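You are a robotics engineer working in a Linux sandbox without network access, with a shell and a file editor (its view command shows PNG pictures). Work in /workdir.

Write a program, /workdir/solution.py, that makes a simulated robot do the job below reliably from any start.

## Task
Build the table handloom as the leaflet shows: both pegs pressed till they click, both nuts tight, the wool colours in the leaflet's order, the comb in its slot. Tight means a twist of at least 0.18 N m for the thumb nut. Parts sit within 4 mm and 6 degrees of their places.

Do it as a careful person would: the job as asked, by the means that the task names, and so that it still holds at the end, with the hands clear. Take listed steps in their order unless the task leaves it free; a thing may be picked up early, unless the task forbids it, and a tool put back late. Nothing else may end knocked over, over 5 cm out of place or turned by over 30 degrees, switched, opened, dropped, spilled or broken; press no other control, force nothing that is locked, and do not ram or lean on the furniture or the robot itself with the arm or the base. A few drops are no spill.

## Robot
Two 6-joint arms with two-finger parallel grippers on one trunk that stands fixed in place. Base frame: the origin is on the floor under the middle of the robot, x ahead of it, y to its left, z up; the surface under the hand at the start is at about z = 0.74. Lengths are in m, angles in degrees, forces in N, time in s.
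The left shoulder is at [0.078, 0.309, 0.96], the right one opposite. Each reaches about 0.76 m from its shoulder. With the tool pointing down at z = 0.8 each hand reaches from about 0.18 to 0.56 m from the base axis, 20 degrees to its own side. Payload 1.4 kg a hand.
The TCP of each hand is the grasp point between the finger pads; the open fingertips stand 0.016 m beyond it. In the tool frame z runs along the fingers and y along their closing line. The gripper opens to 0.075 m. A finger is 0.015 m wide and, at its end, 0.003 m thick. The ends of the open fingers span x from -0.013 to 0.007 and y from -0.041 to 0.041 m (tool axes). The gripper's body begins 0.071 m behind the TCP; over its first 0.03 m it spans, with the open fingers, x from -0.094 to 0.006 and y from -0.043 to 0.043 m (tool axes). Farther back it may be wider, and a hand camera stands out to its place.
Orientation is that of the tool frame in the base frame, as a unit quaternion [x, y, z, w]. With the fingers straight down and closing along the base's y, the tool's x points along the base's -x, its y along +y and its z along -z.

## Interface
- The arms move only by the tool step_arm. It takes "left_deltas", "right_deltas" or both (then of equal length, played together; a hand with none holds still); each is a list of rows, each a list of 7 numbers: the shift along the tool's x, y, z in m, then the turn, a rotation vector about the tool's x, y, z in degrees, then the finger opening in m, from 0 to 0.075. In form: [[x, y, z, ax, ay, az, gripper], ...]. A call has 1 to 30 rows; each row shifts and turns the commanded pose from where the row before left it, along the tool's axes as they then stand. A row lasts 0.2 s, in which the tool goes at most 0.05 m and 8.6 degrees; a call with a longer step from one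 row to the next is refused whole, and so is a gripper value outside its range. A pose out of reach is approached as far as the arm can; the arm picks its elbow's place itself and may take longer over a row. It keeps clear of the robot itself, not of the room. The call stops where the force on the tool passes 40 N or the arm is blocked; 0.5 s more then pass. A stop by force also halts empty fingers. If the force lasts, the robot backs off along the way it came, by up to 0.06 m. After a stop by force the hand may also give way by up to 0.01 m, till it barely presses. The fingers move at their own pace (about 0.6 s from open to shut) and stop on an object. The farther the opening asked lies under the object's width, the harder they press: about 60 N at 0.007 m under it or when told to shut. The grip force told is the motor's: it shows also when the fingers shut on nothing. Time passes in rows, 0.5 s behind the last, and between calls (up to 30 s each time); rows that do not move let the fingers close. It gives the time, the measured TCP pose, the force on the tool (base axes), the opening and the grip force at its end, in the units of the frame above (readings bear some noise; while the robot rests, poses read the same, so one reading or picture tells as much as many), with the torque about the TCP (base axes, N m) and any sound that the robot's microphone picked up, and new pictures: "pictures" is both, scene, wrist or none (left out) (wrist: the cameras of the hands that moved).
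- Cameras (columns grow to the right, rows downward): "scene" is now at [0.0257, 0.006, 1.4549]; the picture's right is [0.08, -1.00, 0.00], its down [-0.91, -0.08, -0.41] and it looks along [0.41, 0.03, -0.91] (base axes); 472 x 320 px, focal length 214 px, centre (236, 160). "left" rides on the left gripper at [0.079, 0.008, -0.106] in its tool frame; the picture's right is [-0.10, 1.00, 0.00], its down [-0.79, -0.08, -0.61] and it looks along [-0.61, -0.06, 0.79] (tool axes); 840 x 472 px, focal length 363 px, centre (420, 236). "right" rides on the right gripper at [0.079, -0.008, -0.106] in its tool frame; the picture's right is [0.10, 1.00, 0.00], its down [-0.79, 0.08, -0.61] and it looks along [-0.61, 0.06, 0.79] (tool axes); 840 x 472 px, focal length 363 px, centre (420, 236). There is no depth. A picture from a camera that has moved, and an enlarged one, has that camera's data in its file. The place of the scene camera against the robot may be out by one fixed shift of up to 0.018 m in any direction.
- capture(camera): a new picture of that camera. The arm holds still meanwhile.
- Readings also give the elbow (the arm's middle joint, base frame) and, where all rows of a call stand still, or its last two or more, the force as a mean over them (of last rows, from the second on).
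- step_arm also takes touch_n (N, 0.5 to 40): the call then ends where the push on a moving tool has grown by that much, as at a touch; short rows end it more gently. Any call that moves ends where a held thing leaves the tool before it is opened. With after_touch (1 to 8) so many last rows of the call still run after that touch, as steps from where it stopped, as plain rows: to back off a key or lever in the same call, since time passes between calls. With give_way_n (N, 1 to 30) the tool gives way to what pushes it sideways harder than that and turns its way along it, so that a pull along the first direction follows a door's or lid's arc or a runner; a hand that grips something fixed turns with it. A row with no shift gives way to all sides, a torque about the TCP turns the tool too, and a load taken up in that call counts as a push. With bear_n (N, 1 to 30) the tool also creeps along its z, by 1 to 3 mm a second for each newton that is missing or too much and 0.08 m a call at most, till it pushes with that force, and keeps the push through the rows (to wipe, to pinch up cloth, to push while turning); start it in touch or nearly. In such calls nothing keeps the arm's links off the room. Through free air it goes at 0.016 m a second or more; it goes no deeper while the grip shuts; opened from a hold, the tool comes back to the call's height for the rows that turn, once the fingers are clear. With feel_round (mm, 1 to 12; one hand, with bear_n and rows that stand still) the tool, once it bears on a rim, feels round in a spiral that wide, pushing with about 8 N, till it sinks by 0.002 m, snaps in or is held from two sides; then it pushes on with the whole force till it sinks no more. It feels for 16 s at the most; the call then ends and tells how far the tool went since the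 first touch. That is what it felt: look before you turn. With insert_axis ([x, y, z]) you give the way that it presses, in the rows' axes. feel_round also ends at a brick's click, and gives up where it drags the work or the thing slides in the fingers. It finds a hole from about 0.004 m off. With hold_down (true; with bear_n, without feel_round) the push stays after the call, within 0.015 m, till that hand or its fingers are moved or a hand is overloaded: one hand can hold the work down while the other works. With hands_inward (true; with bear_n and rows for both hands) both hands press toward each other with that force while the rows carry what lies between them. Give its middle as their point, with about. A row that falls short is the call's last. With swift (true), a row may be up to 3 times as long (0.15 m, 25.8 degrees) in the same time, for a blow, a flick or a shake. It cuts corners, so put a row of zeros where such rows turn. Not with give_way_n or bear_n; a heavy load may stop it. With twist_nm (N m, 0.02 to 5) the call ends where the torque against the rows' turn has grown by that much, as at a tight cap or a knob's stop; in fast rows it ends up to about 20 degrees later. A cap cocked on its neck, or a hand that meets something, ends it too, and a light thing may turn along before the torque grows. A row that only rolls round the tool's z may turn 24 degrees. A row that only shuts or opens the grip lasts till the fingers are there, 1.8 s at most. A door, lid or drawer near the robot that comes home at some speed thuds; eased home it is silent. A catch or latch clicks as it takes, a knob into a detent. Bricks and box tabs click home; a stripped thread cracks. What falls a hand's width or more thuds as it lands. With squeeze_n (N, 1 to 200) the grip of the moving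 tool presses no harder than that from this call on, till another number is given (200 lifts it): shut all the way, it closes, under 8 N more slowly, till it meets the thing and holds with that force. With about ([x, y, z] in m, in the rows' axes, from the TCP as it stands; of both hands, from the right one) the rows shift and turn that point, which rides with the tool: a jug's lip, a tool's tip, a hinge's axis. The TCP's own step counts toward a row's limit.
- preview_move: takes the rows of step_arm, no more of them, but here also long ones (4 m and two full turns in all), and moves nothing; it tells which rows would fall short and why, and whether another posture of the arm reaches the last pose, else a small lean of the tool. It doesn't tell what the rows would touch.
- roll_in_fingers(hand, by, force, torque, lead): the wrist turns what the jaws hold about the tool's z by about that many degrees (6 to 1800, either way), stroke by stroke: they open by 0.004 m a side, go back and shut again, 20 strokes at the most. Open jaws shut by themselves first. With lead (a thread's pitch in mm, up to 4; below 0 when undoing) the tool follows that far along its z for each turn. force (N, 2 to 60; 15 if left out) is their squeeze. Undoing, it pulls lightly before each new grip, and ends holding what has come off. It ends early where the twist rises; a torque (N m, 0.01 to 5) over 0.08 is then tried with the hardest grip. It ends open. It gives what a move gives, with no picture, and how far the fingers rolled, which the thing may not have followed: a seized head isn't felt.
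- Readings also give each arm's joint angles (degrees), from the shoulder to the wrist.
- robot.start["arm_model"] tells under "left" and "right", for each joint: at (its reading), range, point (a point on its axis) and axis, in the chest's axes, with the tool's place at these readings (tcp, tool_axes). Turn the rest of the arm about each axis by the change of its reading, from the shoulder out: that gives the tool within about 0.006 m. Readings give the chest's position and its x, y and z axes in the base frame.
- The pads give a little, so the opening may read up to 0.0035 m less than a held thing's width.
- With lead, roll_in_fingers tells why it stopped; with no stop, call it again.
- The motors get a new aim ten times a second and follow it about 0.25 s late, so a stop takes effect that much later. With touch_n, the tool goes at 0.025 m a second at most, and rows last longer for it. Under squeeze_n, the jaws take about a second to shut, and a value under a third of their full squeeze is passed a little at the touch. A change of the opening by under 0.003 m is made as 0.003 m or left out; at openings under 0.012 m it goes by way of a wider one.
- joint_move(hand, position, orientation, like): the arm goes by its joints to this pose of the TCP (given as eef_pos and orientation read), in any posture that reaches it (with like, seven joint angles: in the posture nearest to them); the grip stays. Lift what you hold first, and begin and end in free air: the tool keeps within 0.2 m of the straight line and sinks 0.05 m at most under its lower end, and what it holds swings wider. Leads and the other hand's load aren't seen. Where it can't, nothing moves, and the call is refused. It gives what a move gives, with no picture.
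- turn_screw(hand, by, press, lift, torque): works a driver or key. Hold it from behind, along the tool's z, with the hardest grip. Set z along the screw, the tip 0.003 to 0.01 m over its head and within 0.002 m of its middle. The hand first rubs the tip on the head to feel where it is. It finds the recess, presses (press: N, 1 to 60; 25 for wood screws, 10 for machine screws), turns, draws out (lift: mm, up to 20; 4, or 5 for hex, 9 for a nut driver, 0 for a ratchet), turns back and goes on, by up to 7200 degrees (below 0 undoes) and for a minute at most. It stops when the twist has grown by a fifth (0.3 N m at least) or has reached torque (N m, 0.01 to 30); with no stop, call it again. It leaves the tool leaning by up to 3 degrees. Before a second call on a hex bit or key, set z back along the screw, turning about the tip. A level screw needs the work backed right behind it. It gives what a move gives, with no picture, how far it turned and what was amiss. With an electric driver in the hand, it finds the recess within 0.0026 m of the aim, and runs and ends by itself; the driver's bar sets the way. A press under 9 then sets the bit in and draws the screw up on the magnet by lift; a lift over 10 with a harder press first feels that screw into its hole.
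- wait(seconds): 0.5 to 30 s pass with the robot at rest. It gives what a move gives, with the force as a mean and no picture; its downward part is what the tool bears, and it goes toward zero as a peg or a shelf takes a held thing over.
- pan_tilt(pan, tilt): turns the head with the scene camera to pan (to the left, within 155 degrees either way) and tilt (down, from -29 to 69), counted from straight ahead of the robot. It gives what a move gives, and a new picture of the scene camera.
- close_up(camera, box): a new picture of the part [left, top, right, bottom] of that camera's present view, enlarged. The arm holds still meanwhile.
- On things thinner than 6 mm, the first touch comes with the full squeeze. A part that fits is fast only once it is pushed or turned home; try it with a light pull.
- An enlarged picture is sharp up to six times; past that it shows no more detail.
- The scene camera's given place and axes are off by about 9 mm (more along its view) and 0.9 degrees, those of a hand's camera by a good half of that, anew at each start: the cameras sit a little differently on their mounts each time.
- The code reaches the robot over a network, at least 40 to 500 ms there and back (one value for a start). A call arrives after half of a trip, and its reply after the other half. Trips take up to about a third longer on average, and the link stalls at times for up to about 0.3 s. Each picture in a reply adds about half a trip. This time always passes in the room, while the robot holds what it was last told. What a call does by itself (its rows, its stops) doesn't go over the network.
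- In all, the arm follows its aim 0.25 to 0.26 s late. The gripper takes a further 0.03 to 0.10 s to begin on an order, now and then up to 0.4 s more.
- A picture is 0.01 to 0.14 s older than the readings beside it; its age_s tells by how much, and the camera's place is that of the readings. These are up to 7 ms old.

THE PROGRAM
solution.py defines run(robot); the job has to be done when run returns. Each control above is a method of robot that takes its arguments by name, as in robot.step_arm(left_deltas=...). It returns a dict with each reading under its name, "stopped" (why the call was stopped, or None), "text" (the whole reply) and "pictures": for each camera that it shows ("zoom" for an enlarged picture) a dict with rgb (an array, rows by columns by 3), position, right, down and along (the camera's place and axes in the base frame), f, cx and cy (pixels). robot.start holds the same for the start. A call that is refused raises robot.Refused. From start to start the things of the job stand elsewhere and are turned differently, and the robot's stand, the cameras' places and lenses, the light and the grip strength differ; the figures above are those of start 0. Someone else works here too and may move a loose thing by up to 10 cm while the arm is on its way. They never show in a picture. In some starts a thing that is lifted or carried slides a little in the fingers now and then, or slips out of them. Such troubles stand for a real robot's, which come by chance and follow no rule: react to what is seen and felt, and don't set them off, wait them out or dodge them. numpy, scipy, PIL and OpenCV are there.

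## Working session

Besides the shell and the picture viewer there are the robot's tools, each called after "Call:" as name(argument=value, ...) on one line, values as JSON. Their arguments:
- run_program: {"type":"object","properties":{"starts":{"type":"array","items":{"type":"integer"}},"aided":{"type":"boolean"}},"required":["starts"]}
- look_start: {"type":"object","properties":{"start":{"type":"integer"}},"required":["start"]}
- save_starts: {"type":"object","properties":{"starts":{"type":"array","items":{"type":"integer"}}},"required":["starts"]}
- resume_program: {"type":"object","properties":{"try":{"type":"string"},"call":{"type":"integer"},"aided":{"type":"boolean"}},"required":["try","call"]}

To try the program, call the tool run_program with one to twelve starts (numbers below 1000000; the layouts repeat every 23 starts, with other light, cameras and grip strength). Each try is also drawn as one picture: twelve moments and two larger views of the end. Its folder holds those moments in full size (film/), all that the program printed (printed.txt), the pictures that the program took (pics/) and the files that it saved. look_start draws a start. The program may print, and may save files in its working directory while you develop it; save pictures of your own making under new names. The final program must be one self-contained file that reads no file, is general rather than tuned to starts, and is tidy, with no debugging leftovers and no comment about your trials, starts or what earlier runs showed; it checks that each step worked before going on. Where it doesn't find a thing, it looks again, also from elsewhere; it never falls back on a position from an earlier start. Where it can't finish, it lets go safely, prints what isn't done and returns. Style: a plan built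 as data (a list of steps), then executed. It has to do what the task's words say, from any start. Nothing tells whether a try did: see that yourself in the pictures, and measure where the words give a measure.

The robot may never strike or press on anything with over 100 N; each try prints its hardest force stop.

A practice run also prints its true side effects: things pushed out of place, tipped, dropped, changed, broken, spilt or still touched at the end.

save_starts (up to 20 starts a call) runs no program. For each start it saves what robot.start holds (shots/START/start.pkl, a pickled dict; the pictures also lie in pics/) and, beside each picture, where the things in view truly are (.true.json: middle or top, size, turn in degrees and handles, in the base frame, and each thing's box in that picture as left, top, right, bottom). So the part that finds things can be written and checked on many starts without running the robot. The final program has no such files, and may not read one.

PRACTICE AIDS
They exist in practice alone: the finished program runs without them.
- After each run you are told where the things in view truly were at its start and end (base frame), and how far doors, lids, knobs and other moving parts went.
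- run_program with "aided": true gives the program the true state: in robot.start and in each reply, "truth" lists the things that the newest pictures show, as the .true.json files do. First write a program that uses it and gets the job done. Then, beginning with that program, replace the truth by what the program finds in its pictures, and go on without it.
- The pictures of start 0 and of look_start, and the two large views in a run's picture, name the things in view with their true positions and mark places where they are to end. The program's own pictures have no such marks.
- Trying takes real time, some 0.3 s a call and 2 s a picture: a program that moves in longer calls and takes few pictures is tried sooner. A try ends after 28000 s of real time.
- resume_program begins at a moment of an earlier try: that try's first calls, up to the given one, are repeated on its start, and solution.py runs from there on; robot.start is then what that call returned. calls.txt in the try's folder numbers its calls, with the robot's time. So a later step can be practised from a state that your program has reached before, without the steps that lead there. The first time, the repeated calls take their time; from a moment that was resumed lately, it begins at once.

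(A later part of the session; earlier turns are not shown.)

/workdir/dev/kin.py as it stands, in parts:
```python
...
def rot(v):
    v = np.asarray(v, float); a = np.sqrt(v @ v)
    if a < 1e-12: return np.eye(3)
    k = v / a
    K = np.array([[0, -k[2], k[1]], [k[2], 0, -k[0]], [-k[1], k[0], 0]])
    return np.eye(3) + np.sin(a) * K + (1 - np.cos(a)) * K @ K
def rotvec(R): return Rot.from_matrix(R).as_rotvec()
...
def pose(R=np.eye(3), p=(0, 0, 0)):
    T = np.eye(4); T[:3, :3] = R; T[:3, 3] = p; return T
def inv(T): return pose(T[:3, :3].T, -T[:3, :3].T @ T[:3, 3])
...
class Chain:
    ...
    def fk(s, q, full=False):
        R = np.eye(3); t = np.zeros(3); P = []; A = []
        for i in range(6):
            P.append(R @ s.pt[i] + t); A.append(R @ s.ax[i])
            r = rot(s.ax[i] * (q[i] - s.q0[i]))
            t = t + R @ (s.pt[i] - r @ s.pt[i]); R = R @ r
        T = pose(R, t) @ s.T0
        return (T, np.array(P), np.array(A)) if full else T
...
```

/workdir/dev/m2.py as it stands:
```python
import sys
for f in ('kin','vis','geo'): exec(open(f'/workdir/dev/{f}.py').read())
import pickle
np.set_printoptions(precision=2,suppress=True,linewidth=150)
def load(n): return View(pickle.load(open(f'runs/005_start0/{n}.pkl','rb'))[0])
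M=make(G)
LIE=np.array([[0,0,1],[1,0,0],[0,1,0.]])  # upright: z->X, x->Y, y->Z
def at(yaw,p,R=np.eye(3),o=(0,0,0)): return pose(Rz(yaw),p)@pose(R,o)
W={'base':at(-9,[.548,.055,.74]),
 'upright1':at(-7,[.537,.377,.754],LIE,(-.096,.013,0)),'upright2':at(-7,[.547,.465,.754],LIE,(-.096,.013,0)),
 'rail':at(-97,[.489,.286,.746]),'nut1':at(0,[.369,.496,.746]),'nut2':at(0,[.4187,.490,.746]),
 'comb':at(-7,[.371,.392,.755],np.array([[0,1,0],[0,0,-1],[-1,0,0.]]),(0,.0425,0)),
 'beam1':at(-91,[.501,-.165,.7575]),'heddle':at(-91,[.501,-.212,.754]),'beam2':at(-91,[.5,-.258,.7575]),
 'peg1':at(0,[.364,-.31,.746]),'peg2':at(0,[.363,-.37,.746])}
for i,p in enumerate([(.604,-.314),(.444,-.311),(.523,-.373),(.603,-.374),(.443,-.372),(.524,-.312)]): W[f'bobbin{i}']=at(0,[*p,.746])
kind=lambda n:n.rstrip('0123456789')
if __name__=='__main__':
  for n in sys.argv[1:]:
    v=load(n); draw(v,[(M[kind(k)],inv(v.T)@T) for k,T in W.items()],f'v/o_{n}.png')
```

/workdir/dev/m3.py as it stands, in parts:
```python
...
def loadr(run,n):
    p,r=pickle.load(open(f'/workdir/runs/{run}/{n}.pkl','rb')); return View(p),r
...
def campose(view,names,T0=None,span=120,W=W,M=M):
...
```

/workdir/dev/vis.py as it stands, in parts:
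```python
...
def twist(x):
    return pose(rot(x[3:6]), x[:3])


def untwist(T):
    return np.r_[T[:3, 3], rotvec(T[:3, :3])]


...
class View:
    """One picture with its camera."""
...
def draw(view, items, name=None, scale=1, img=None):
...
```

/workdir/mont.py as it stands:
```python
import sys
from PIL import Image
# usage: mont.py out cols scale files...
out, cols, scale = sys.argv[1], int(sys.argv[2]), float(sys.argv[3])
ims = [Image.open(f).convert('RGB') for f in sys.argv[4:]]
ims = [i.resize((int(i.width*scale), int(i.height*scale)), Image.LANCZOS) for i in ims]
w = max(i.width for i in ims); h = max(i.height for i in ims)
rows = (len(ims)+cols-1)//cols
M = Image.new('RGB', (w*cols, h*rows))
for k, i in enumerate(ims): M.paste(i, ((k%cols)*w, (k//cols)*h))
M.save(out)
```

Call:
run_program(starts=[0,2], aided=true)

```text
start 0: the program ran to its end; ended at 109 s after 85 calls; force stops 0; side effects: none; picture: runs/007_start0/film.png
truly, at the start (base frame, m): loom base middle [0.548, 0.055, 0.767], turned -99.0 degrees; warp beam middle [0.501, -0.165, 0.757], turned -1.0 degrees; red heddle rod middle [0.501, -0.212, 0.754], turned -1.0 degrees; warp beam middle [0.5, -0.258, 0.757], turned -1.0 degrees; loom upright middle [0.547, 0.465, 0.754], turned -93.0 degrees; loom upright middle [0.537, 0.377, 0.754], turned -93.0 degrees; bobbin rail middle [0.489, 0.286, 0.766], turned -7.0 degrees; red wool bobbin middle [0.604, -0.314, 0.764], turned -91.0 degrees; blue wool bobbin middle [0.444, -0.311, 0.764], turned -91.0 degrees; cream wool bobbin middle [0.523, -0.373, 0.764], turned -91.0 degrees; green wool bobbin middle [0.603, -0.374, 0.764], turned -91.0 degrees; yellow wool bobbin middle [0.443, -0.372, 0.764], turned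 -91.0 degrees; black wool bobbin middle [0.524, -0.312, 0.764], turned -91.0 degrees; small beating comb middle [0.371, 0.392, 0.755], turned 173.0 degrees; warping peg middle [0.364, -0.31, 0.77], turned -91.0 degrees; thumb nut middle [0.369, 0.496, 0.755], turned -97.0 degrees
truly, at the end (base frame, m): loom base middle [0.548, 0.055, 0.767], turned -99.0 degrees; warp beam middle [0.501, -0.165, 0.757], turned -1.0 degrees; red heddle rod middle [0.501, -0.212, 0.754], turned -1.0 degrees; warp beam middle [0.5, -0.258, 0.757], turned -1.0 degrees; loom upright middle [0.547, 0.465, 0.754], turned -93.0 degrees; loom upright middle [0.537, 0.377, 0.754], turned -93.0 degrees; bobbin rail middle [0.489, 0.286, 0.766], turned -7.0 degrees; red wool bobbin middle [0.604, -0.314, 0.764], turned -91.0 degrees; blue wool bobbin middle [0.444, -0.311, 0.764], turned -91.0 degrees; cream wool bobbin middle [0.523, -0.373, 0.764], turned -91.0 degrees; green wool bobbin middle [0.603, -0.374, 0.764], turned -91.0 degrees; yellow wool bobbin middle [0.443, -0.372, 0.764], turned -91.0 degrees; black wool bobbin middle [0.524, -0.312, 0.764], turned -91.0 degrees; small beating comb middle [0.371, 0.392, 0.755], turned 173.0 degrees; warping peg middle [0.364, -0.31, 0.77], turned -91.0 degrees; thumb nut middle [0.369, 0.496, 0.755], turned -97.0 degrees

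start 2: the program ran to its end; ended at 98 s after 85 calls; force stops 0; side effects: none; picture: runs/007_start2/film.png
truly, at the start (base frame, m): loom base middle [0.584, -0.017, 0.767], turned -89.0 degrees; warp beam middle [0.476, -0.26, 0.757], turned 5.0 degrees; red heddle rod middle [0.48, -0.306, 0.754], turned 5.0 degrees; warp beam middle [0.483, -0.353, 0.757], turned 5.0 degrees; loom upright middle [0.534, 0.392, 0.754], turned -83.0 degrees; loom upright middle [0.538, 0.303, 0.754], turned -83.0 degrees; bobbin rail middle [0.506, 0.206, 0.766], turned 2.0 degrees; red wool bobbin middle [0.593, -0.398, 0.764], turned -85.0 degrees; blue wool bobbin middle [0.433, -0.411, 0.764], turned -85.0 degrees; cream wool bobbin middle [0.518, -0.465, 0.764], turned -85.0 degrees; green wool bobbin middle [0.598, -0.458, 0.764], turned -85.0 degrees; yellow wool bobbin middle [0.438, -0.471, 0.764], turned -85.0 degrees; black wool bobbin middle [0.513, -0.404, 0.764], turned -85.0 degrees; small beating comb middle [0.373, 0.29, 0.755], turned -178.0 degrees; warping peg middle [0.353, -0.418, 0.77], turned -85.0 degrees; thumb nut middle [0.353, 0.393, 0.755], turned -88.0 degrees
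truly, at the end (base frame, m): loom base middle [0.584, -0.017, 0.767], turned -89.0 degrees; warp beam middle [0.476, -0.26, 0.757], turned 5.0 degrees; red heddle rod middle [0.48, -0.306, 0.754], turned 5.0 degrees; warp beam middle [0.483, -0.353, 0.757], turned 5.0 degrees; loom upright middle [0.534, 0.392, 0.754], turned -83.0 degrees; loom upright middle [0.538, 0.303, 0.754], turned -83.0 degrees; bobbin rail middle [0.506, 0.206, 0.766], turned 2.0 degrees; blue wool bobbin middle [0.433, -0.411, 0.764], turned -85.0 degrees; yellow wool bobbin middle [0.438, -0.471, 0.764], turned -85.0 degrees; black wool bobbin middle [0.513, -0.404, 0.764], turned -85.0 degrees; small beating comb middle [0.373, 0.29, 0.755], turned -178.0 degrees; warping peg middle [0.353, -0.418, 0.77], turned -85.0 degrees; thumb nut middle [0.353, 0.393, 0.755], turned -88.0 degrees; warping peg middle [0.359, -0.478, 0.77], turned -85.0 degrees; thumb nut middle [0.403, 0.395, 0.755], turned -88.0 degrees; left loom tray middle [0.482, 0.305, 0.747], turned -88.0 degrees
```

```bash
cd /workdir; cat > dev/m4.py <<'EOF'
import sys; sys.path.insert(0,'/workdir/dev')
from m3 import *
out={}
for run,B in (('007_start0',at(-9,[.548,.055,.74])),('007_start2',at(1,[.584,-.017,.74]))):
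  for h in ('left','right'):
    for i in range(12):
        v,r=loadr(run,f'{h[0]}{i}')
        sc,T,X=campose(v,['base'],span=70,W={'base':B})
        E=pose(Rot.from_quat(r[h+'_orientation']).as_matrix(),r[h+'_eef_pos'])
        Et=T@inv(v.T)@E
        out[run,h,i]=(v.T,T,E,r[h+'_joint angles'],sc)
        print(run[-1],h[0],i,f'{sc:.2f}',np.array(r[h+'_joint angles'])[J].round(0),'tcp err',((Et[:3,3]-E[:3,3])*1000).round(1),'deg',np.degrees(rotvec(Et[:3,:3]@E[:3,:3].T)).round(1),'tool',(untwist(inv(E)@Et)*[1e3,1e3,1e3,57.3,57.3,57.3]).round(1))
pickle.dump(out,open('dev/err.pkl','wb'))
EOF
python3 dev/m4.py;  R=runs/007_start0; python3 mont.py v/a.png 2 1 $R/lf75.png $R/lf25.png $R/lf0.png $R/side.png $R/side_l.png $R/head.png
```

```text
0 l 0 0.76 [26. 26. 90. 49. 92.  6.] tcp err [-10.8  12.    0.3] deg [2.4 1.9 0.1] tool [13.7  7.6 -4.1 -1.6  2.6  0.4]
0 l 1 0.70 [ 30.  16. 107.  31. 104.  26.] tcp err [-12.1   8.3  -6. ] deg [2.5 1.9 0.4] tool [13.5  8.2 -0.7 -2.4  1.9  0.9]
0 l 2 0.59 [30. 30. 95. 24. 95.  9.] tcp err [-10.5  13.8  -9.2] deg [2.2 1.6 0.4] tool [17.2  9.5  0.6 -1.6  2.2  0.4]
0 l 3 0.65 [ 21.  30.  98.  25.  78. -21.] tcp err [-8.2 14.1 -8.9] deg [2.2 2.1 0.6] tool [18.1  4.2 -0.2 -0.4  3.1 -0.5]
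0 l 4 0.72 [ 22.  36.  84.  51.  86. -23.] tcp err [-6.4 15.7  2.5] deg [2.4 2.2 0.2] tool [14.9  6.7 -5.2 -0.2  3.3 -0.1]
0 l 5 0.72 [ 16.  38.  75.  62.  81. -63.] tcp err [-1.5 15.9 -0.2] deg [ 2.   1.5 -0.2] tool [15.7  1.4 -2.7  1.2  2.3 -0. ]
0 l 6 0.75 [28. 33. 84. 62. 90.  8.] tcp err [-7.9 11.5  7.7] deg [2.8 1.7 0. ] tool [11.3  8.1 -7.7 -2.1  2.6 -0. ]
0 l 7 0.65 [ 39.  39.  74.  56. 107.  58.] tcp err [-10.5   5.9  -1.8] deg [ 3.   1.4 -0.1] tool [ 8.   9.1 -1.1 -3.   0.3  1.2]
0 l 8 0.70 [ 35.  28.  94.  44. 114.  16.] tcp err [-11.    8.8   0.6] deg [ 3.   1.6 -0.1] tool [12.3  6.1 -3.2 -2.1  2.   1.7]
0 l 9 0.70 [ 19.  24. 101.  36.  70.  -1.] tcp err [-10.4  11.8  -3.9] deg [2.6 2.4 0.2] tool [14.3  6.7 -3.6 -1.6  3.1 -0.7]
0 l 10 0.68 [ 28.  11. 132.  -7.  96.   6.] tcp err [-10.   12.5 -14.4] deg [2.1 1.9 0.6] tool [19.8  8.4  0.6 -1.4  2.5  0.5]
0 l 11 0.77 [ 34.  -2. 110.  43.  97.  12.] tcp err [-10.3  13.4  -5.8] deg [2.7 1.6 0.5] tool [15.3  9.  -2.  -1.9  2.5  0.5]
0 r 0 0.74 [31. 30. 83. 52. 93. 11.] tcp err [-1.  10.1 -2.4] deg [-2.1 -5.2 -2.6] tool [-1.8  9.8  3.   4.3 -4.1  1.5]
0 r 1 0.75 [ 35.  20. 101.  34. 106.  31.] tcp err [-4.1  6.6  8.6] deg [-0.2 -4.  -2.4] tool [-0.8  6.6 -9.5  1.4 -4.   2. ]
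0 r 2 0.70 [35. 36. 88. 28. 97. 13.] tcp err [-1.3 11.  -0.8] deg [-0.7 -4.9 -2.6] tool [-1.8 10.8  1.9  3.3 -4.4  1.1]
0 r 3 0.79 [ 26.  32.  93.  26.  81. -16.] tcp err [-2.7 10.3 -2.7] deg [-1.8 -4.5 -3.3] tool [-3.3  9.2  5.   5.5 -1.9  0.6]
0 r 4 0.80 [ 26.  40.  77.  53.  87. -18.] tcp err [ 8.5  5.5 -5.4] deg [-1.6 -3.4 -1.2] tool [-8.8 -2.   7.   3.7 -1.3  0.5]
0 r 5 0.76 [ 22.  42.  69.  64.  82. -58.] tcp err [-4.2  6.8 -2.7] deg [-3.3 -5.  -1.7] tool [-5.5  5.3  3.6  5.7  2.4  0.8]
0 r 6 0.83 [33. 38. 76. 65. 90. 13.] tcp err [-2.8  5.   2.7] deg [-1.2 -3.8 -1.2] tool [ 0.9  5.7 -2.7  2.5 -3.2  1.2]
0 r 7 0.73 [ 43.  46.  62.  63. 108.  62.] tcp err [-5.  13.5  8.1] deg [-0.2 -4.4 -1.4] tool [  6.   11.  -10.8  -0.8  -4.2   1.8]
0 r 8 0.74 [ 40.  34.  85.  49. 115.  21.] tcp err [-7.8  7.5 10.5] deg [ 0.3 -4.3 -0.9] tool [  1.    5.2 -14.2   1.4  -3.7   1.8]
0 r 9 0.77 [24. 26. 97. 35. 72.  4.] tcp err [-2.6 10.3 -4.3] deg [-2.7 -4.  -3. ] tool [ 0.6  8.4  7.7  4.7 -3.2  0.4]
0 r 10 0.77 [ 34.  15. 127.  -5. 100.  10.] tcp err [-3.6  9.6  4.5] deg [-0.1 -4.2 -4.2] tool [-3.1 10.3 -3.2  4.1 -3.9  1.9]
0 r 11 0.75 [ 39.   3. 104.  45. 100.  17.] tcp err [-2.  11.2  3. ] deg [-0.5 -4.9 -3.4] tool [-3.2 11.2 -1.7  3.6 -4.4  1.8]
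2 l 0 0.69 [26. 26. 90. 49. 91.  6.] tcp err [ 2.  -4.9 -1. ] deg [ 1.3 -1.1  2.4] tool [-3.2 -3.9  1.9 -2.1 -0.6 -2. ]
2 l 1 0.69 [ 30.  16. 107.  31. 104.  26.] tcp err [ 4.3 -4.1 -1.5] deg [ 0.9 -1.4  2.4] tool [-3.  -4.1  3.4 -2.  -1.4 -1.6]
2 l 2 0.63 [30. 31. 95. 25. 95.  9.] tcp err [ 3.5 -4.6 -3. ] deg [ 0.9 -1.2  2.6] tool [-2.7 -3.1  5.  -2.4 -0.8 -1.6]
2 l 3 0.64 [ 21.  29.  98.  26.  78. -21.] tcp err [-0.  -6.3 -4.5] deg [ 0.9 -0.9  2.7] tool [-1.7 -4.5  6.1 -2.4  0.  -1.7]
2 l 4 0.63 [ 22.  36.  84.  51.  86. -23.] tcp err [-0.2 -4.3 -2.7] deg [ 1.6 -1.6  2.4] tool [-2.3 -3.2  3.2 -2.6  0.  -2. ]
2 l 5 0.65 [ 17.  39.  74.  63.  81. -63.] tcp err [-2.7 -5.9 -7.2] deg [ 1.3 -2.1  2. ] tool [-4.  -3.7  8.  -2.6  0.9 -1.6]
2 l 6 0.65 [28. 34. 84. 62. 90.  8.] tcp err [ 1.6 -2.6 -1.3] deg [ 1.5 -1.2  1.7] tool [-2.4 -1.8  1.3 -1.8 -0.6 -1.7]
2 l 7 0.66 [ 40.  38.  75.  56. 107.  58.] tcp err [ 5.  -2.8 -3.2] deg [ 1.1 -1.6  2.1] tool [-2.4 -4.3  4.3 -1.2 -1.9 -1.8]
2 l 8 0.64 [ 35.  28.  94.  44. 114.  16.] tcp err [ 2.6 -6.6 -1.5] deg [ 1.1 -1.9  1.8] tool [-3.9 -6.1  1.  -2.2 -1.  -1.5]
2 l 9 0.62 [ 18.  24. 101.  36.  70.  -1.] tcp err [ 3.7 -6.7 -9.4] deg [ 1.3 -1.3  2.5] tool [-2.1 -1.  11.8 -2.4 -1.3 -1.4]
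2 l 10 0.69 [ 28.  11. 132.  -7.  96.   6.] tcp err [ 1.8 -4.6 -1.9] deg [-0.  -0.9  2.9] tool [-1.  -3.7  3.6 -2.2 -0.9 -1.9]
2 l 11 0.78 [ 34.  -2. 110.  44.  97.  12.] tcp err [ 2.3 -5.  -0.4] deg [ 0.6 -1.3  2.6] tool [-3.1 -3.9  2.3 -2.1 -1.  -1.8]
2 r 0 0.75 [32. 30. 83. 52. 93. 11.] tcp err [ 3.9 13.8 -3.9] deg [-0.3 -3.4  4.9] tool [-7.1 11.7  5.8  0.2 -3.1 -5.1]
2 r 1 0.73 [ 35.  21. 101.  34. 106.  31.] tcp err [ 4.9 10.9  0.4] deg [-1.  -3.2  4.6] tool [-4.5 10.9  2.1 -1.4 -3.2 -4.5]
2 r 2 0.74 [35. 36. 88. 28. 98. 13.] tcp err [ 1.3 15.4 -0.3] deg [-0.9 -3.9  4.6] tool [-5.5 14.   3.4 -0.3 -3.4 -5.1]
2 r 3 0.76 [ 26.  33.  93.  26.  81. -16.] tcp err [ 0.7 17.3 -0.6] deg [-1.5 -4.8  4.2] tool [-10.7  11.8   6.9   1.8  -2.3  -5.9]
2 r 4 0.78 [ 26.  40.  77.  54.  87. -18.] tcp err [ 1.9 14.9 -7.1] deg [-0.4 -3.9  4.9] tool [-10.4   9.2   9.1   2.2  -2.4  -5.3]
2 r 5 0.74 [ 22.  42.  69.  64.  82. -58.] tcp err [ -1.9  15.8 -10.2] deg [-0.5 -4.7  5.4] tool [-13.3   4.7  12.6   3.8  -0.3  -6.2]
2 r 6 0.72 [33. 39. 76. 65. 90. 13.] tcp err [-5.   1.   1.3] deg [ 0.9 -2.2  6.3] tool [ 4.4  2.6 -1.3 -0.1 -2.4 -6.3]
2 r 7 0.64 [ 43.  46.  62.  63. 108.  62.] tcp err [ 2.9 11.4 -4.4] deg [ 0.5 -2.7  4.8] tool [ 2.6 11.7  3.7 -2.9 -2.4 -4.1]
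2 r 8 0.66 [ 40.  34.  85.  49. 115.  20.] tcp err [ 2.5 13.8 -4.1] deg [-0.3 -2.1  5.1] tool [-5.3 13.5  1.8 -0.8 -3.5 -4.2]
2 r 9 0.75 [24. 27. 97. 35. 71.  4.] tcp err [ 1.8 15.4 -3.5] deg [-0.8 -5.4  4.7] tool [-5.4 11.1 10.1  0.8 -2.7 -6.6]
2 r 10 0.77 [ 34.  15. 127.  -6. 100.  10.] tcp err [ 2.3 13.1  6.4] deg [-1.8 -4.1  3.4] tool [-9.2 11.5  0.1 -0.2 -3.2 -4.5]
2 r 11 0.79 [ 40.   3. 104.  44. 100.  17.] tcp err [ 3.1 14.3  2.5] deg [-0.7 -3.7  4.3] tool [-8.1 12.3  1.7 -0.5 -3.2 -4.6]
```

View /workdir/v/a.png

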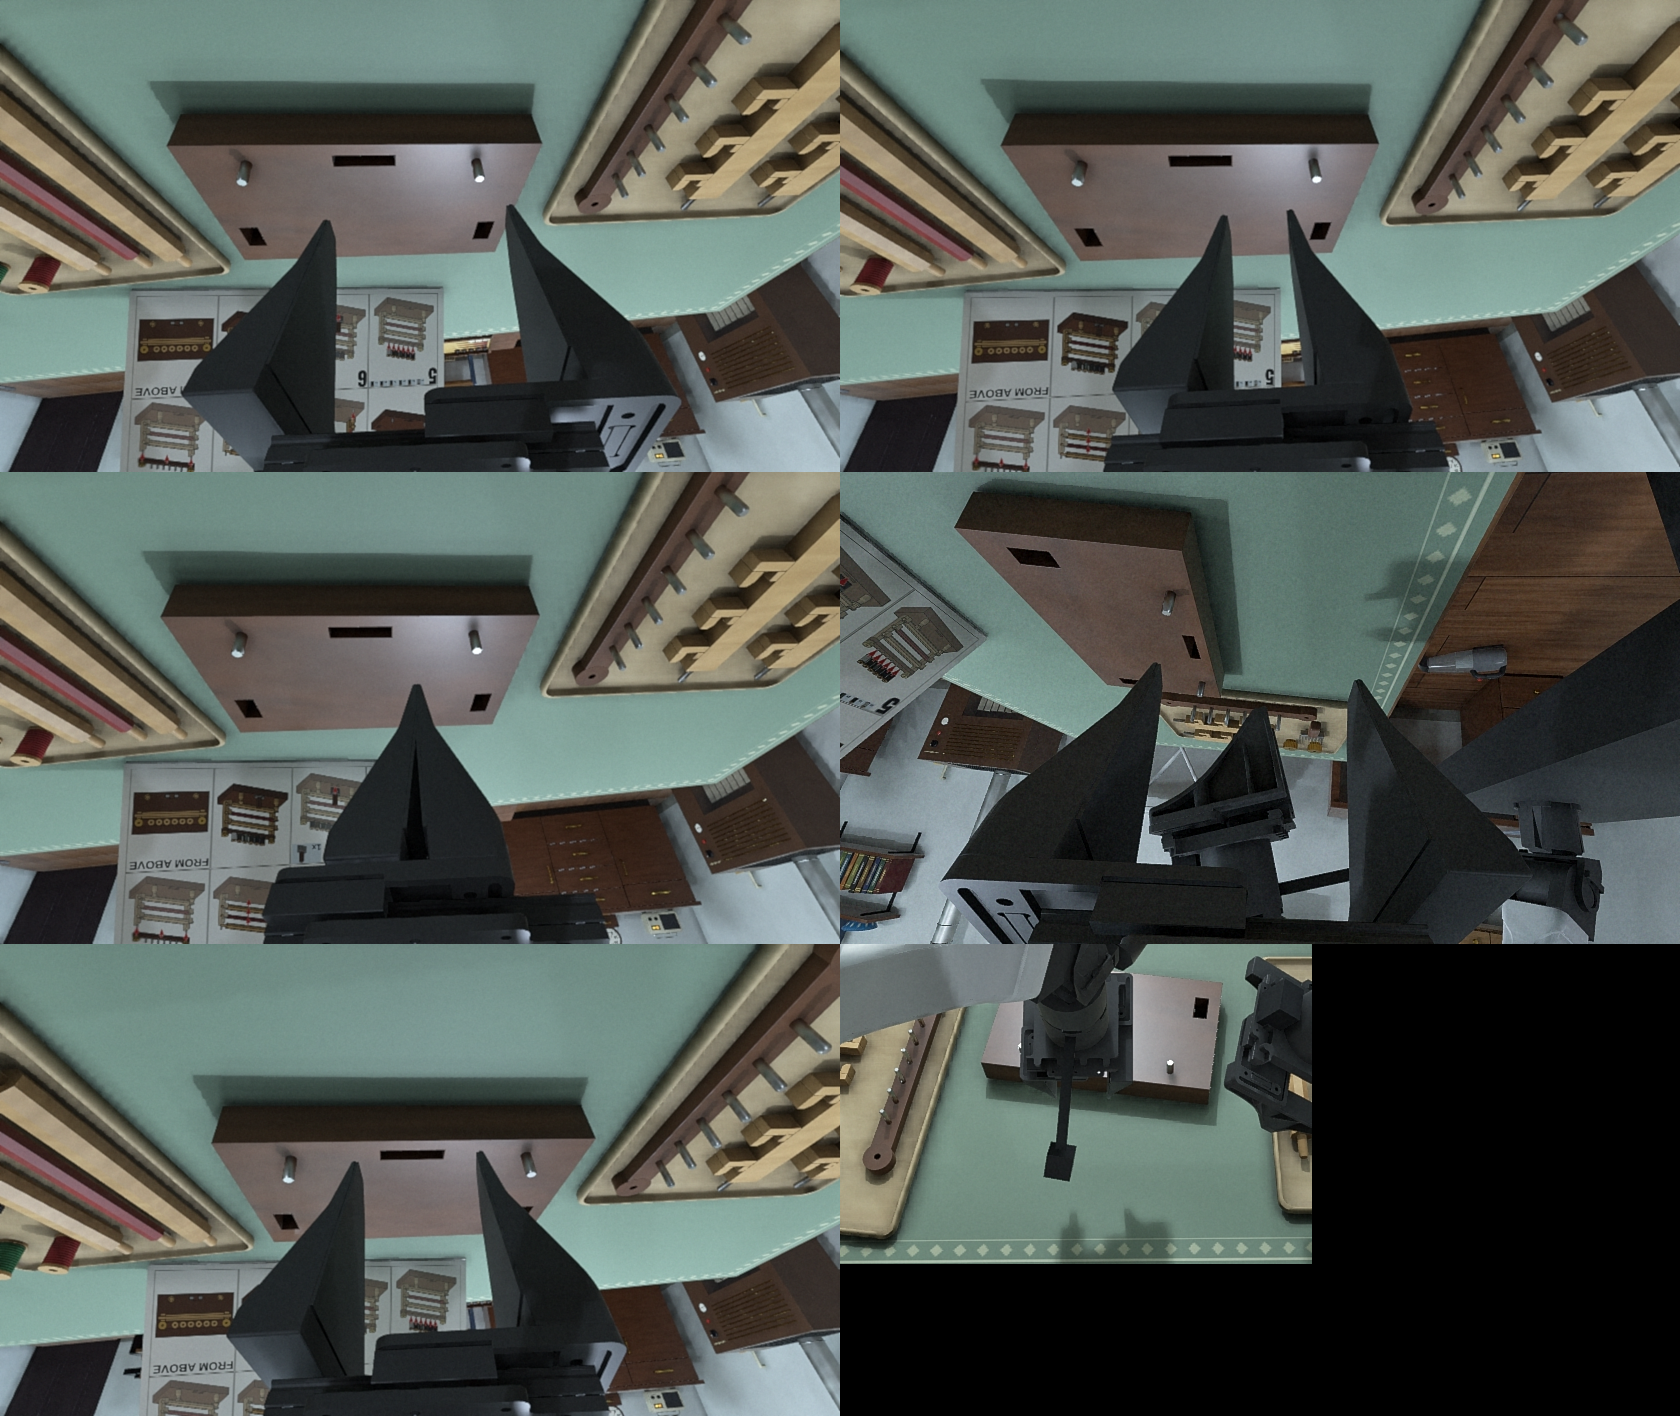

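```bash
cd /workdir; cat > dev/m5.py <<'EOF'
import sys; sys.path.insert(0,'/workdir/dev')
from m3 import *
from scipy.optimize import least_squares
out=pickle.load(open('dev/err.pkl','rb'))
for run in ('007_start0','007_start2'):
  d=pickle.load(open(f'shots/{run[-1]}/start.pkl','rb'))
  for h in ('left','right'):
    c=Chain(d['arm_model'][h],np.array(d['chest position']))
    D=[out[run,h,i] for i in range(12)]
    print(run,h,'fk vs read',np.abs([untwist(inv(c.fk(np.radians(np.array(q)[J])))@E) for _,_,E,q,_ in D]).max(0)*1000)
    for mode in ('joint','cart','joint+grav','all'):
      def res(x):
        r=[]
        for V,T,E,q,sc in D:
            q=np.radians(np.array(q)[J]); F,P,Ax=c.fk(q,True)
            dq=np.zeros(6)
            if mode!='cart': dq=x[:6]*.04
            if mode in('joint+grav','all'):
                tau=np.array([np.cross(F[:3,3]-.1*F[:3,2]-P[i],[0,0,-1])@Ax[i] for i in range(6)])
                dq=dq+x[12:18]*tau*.1
            Et=c.fk(q+dq)@inv(F)@E
            if mode in('cart','all'):
                Et=pose(rot(x[21:24]*.05)@Et[:3,:3],Et[:3,3]+x[18:21]*.008)
            Tm=Et@inv(E)@V@twist(x[6:12]*[.003,.003,.003,.006,.006,.006])
            e=untwist(inv(E)@V@inv(Tm)@T@inv(V)@E)
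            r.append(e*[1e3,1e3,1e3,57.3,57.3,57.3])
        return np.array(r)
      s=least_squares(lambda x:np.r_[(res(x)/[1.5,1.5,1.5,.3,.3,.3]).ravel(),x],np.zeros(24),loss='soft_l1')
      print('  ',mode,res(s.x).std(0),'dq',np.degrees(s.x[:6]*.04).round(1),'he',(s.x[6:9]*3).round(1),'g',s.x[12:18].round(1))
EOF
python3 dev/m5.py
```

```text
007_start0 left fk vs read [0.51 0.72 0.43 1.07 2.34 2.34]
   joint [1.64 1.03 2.12 0.22 0.18 0.17] dq [-0.   1.8 -1.5  2.5  1.3 -0.3] he [  2.   -3.2 -10.6] g [0. 0. 0. 0. 0. 0.]
   cart [1.6  1.11 3.41 0.2  0.28 0.26] dq [0. 0. 0. 0. 0. 0.] he [  0.1  -4.2 -10.8] g [-0.  0.  0.  0. -0. -0.]
   joint+grav [1.2  1.   1.56 0.22 0.21 0.17] dq [-0.   2.5 -3.4  2.6  1.3 -0.3] he [  1.9  -3.6 -10.4] g [ 0.  -0.4  1.3 -0.6  0.1 -0.2]
   all [0.39 0.79 0.88 0.19 0.15 0.17] dq [ 0.1  0.4 -0.7  3.4  1.1  0.3] he [  0.7  -2.3 -13.4] g [ 0.   0.1  0.3 -0.3  0.2 -0.2]
007_start0 right fk vs read [0.46 0.77 0.45 1.7  1.18 1.77]
   joint [1.82 3.51 5.1  1.04 0.6  0.32] dq [ 2.5 -1.7  2.1 -3.2  4.5  3. ] he [ 1.8 -4.8  0.5] g [0. 0. 0. 0. 0. 0.]
   cart [2.09 3.48 5.39 0.9  0.69 0.9 ] dq [0. 0. 0. 0. 0. 0.] he [-0.3  0.2  2.1] g [ 0. -0.  0.  0.  0. -0.]
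   joint+grav [1.7  3.41 5.17 1.06 0.48 0.3 ] dq [ 2.4 -3.1  3.1 -3.7  4.2  2.8] he [ 2.7 -3.2  0.5] g [-0.   0.6 -0.4 -0.9 -0.1 -0.5]
   all [1.86 3.21 4.68 0.78 0.34 0.29] dq [ 1.2 -0.8  0.6 -2.   4.5  0. ] he [0.5 0.3 1.3] g [ 0.   0.3 -0.3 -0.8 -0.4 -0.5]
007_start2 left fk vs read [0.64 1.05 0.56 1.9  1.92 1.73]
   joint [0.71 1.03 2.7  0.3  0.31 0.19] dq [ 0.6  0.1  0.4 -0.8  1.6  2.2] he [-3.8  0.2  3. ] g [0. 0. 0. 0. 0. 0.]
   cart [0.86 1.03 2.83 0.19 0.24 0.44] dq [0. 0. 0. 0. 0. 0.] he [-4.   1.9  2.8] g [-0.  0.  0.  0. -0. -0.]
   joint+grav [0.77 0.97 2.62 0.32 0.3  0.19] dq [ 0.6 -0.2  0.1 -0.8  1.6  2.2] he [-3.8  0.2  2.9] g [-0.   0.2  0.2 -0.3  0.5 -0. ]
   all [0.68 0.87 2.23 0.29 0.21 0.19] dq [ 0.1  0.1 -0.4  0.6  1.7  1.1] he [-1.7  2.3  2. ] g [-0.   0.2 -0.  -0.2  0.4 -0.1]
007_start2 right fk vs read [0.5  0.37 0.63 1.04 2.11 1.99]
   joint [3.59 2.92 3.65 0.33 0.27 0.3 ] dq [ 1.7 -1.8  2.8 -4.4  1.3 -3.9] he [ 4.8 -1.3  6.7] g [0. 0. 0. 0. 0. 0.]
   cart [3.19 2.73 3.45 0.55 0.31 0.41] dq [0. 0. 0. 0. 0. 0.] he [-2.4  1.6  7.7] g [ 0. -0.  0. -0.  0.  0.]
   joint+grav [2.87 2.67 3.28 0.39 0.27 0.31] dq [ 1.7 -3.4  3.9 -4.4  1.2 -3.9] he [ 4.7 -1.1  7.1] g [-0.   0.7 -0.7 -0.4  0.4 -0. ]
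   all [2.74 2.29 3.42 0.27 0.25 0.3 ] dq [ 1.4 -0.1  0.6 -3.1  1.3 -4.3] he [3.9 1.7 9.2] g [ 0.   0.2 -0.3 -0.2  0.3 -0.2]
```

```bash
cd /workdir; cat > dev/m6.py <<'EOF'
import sys; sys.path.insert(0,'/workdir/dev')
from m3 import *
from scipy.spatial import cKDTree
names=list(W)
vs={n:load(n) for n in ['s1','s2','s3','s4','s5','s6','s7','l0z','l1z','l2z','l3z','l4z','l5z','r0z','r1z','r2z']}
use={'l':['base','upright1','upright2','rail','nut1','nut2','comb'],'r':[k for k in W if kind(k) in('beam','heddle','bobbin','peg')],'s':names}
cams={}
for n,v in vs.items():
    if n[0]=='s': 
        x=np.array([-8,-1.6,17.5,-5.3,6.1,-5.3])/1000; cams[n]=v.T@pose(rot(x[:3]),x[3:]); continue
    # search in a shrunken copy
    k=363.4/v.f*1.2
    p=dict(rgb=cv2.resize(v.rgb,None,fx=k,fy=k,interpolation=cv2.INTER_AREA),f=v.f*k,cx=(v.c[0]+.5)*k,cy=(v.c[1]+.5)*k,position=v.T[:3,3],right=v.T[:3,0],down=v.T[:3,1],along=v.T[:3,2])
    sc,T,X=campose(View(p),use[n[0]],span=120)
    sc,T,X=campose(v,use[n[0]],X)
    cams[n]=T; print(n,sc)
pickle.dump(cams,open('dev/cams.pkl','wb'))
for n,v in vs.items(): draw(v,[(M[kind(k)],inv(cams[n])@T) for k,T in W.items()],f'v/o_{n}.png')
EOF
python3 dev/m6.py; python3 mont.py v/a.png 2 1 v/o_{l0z,l1z,l2z,l4z,r0z,r1z,r2z,l3z}.png
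```

```text
l0z 0.5571205007824727
l1z 0.5726027397260274
l2z 0.600609756097561
l3z 0.6119186046511628
l4z 0.618978102189781
l5z 0.49869451697127937
r0z 0.5891608391608392
r1z 0.6211096075778079
r2z 0.8687392055267703
```

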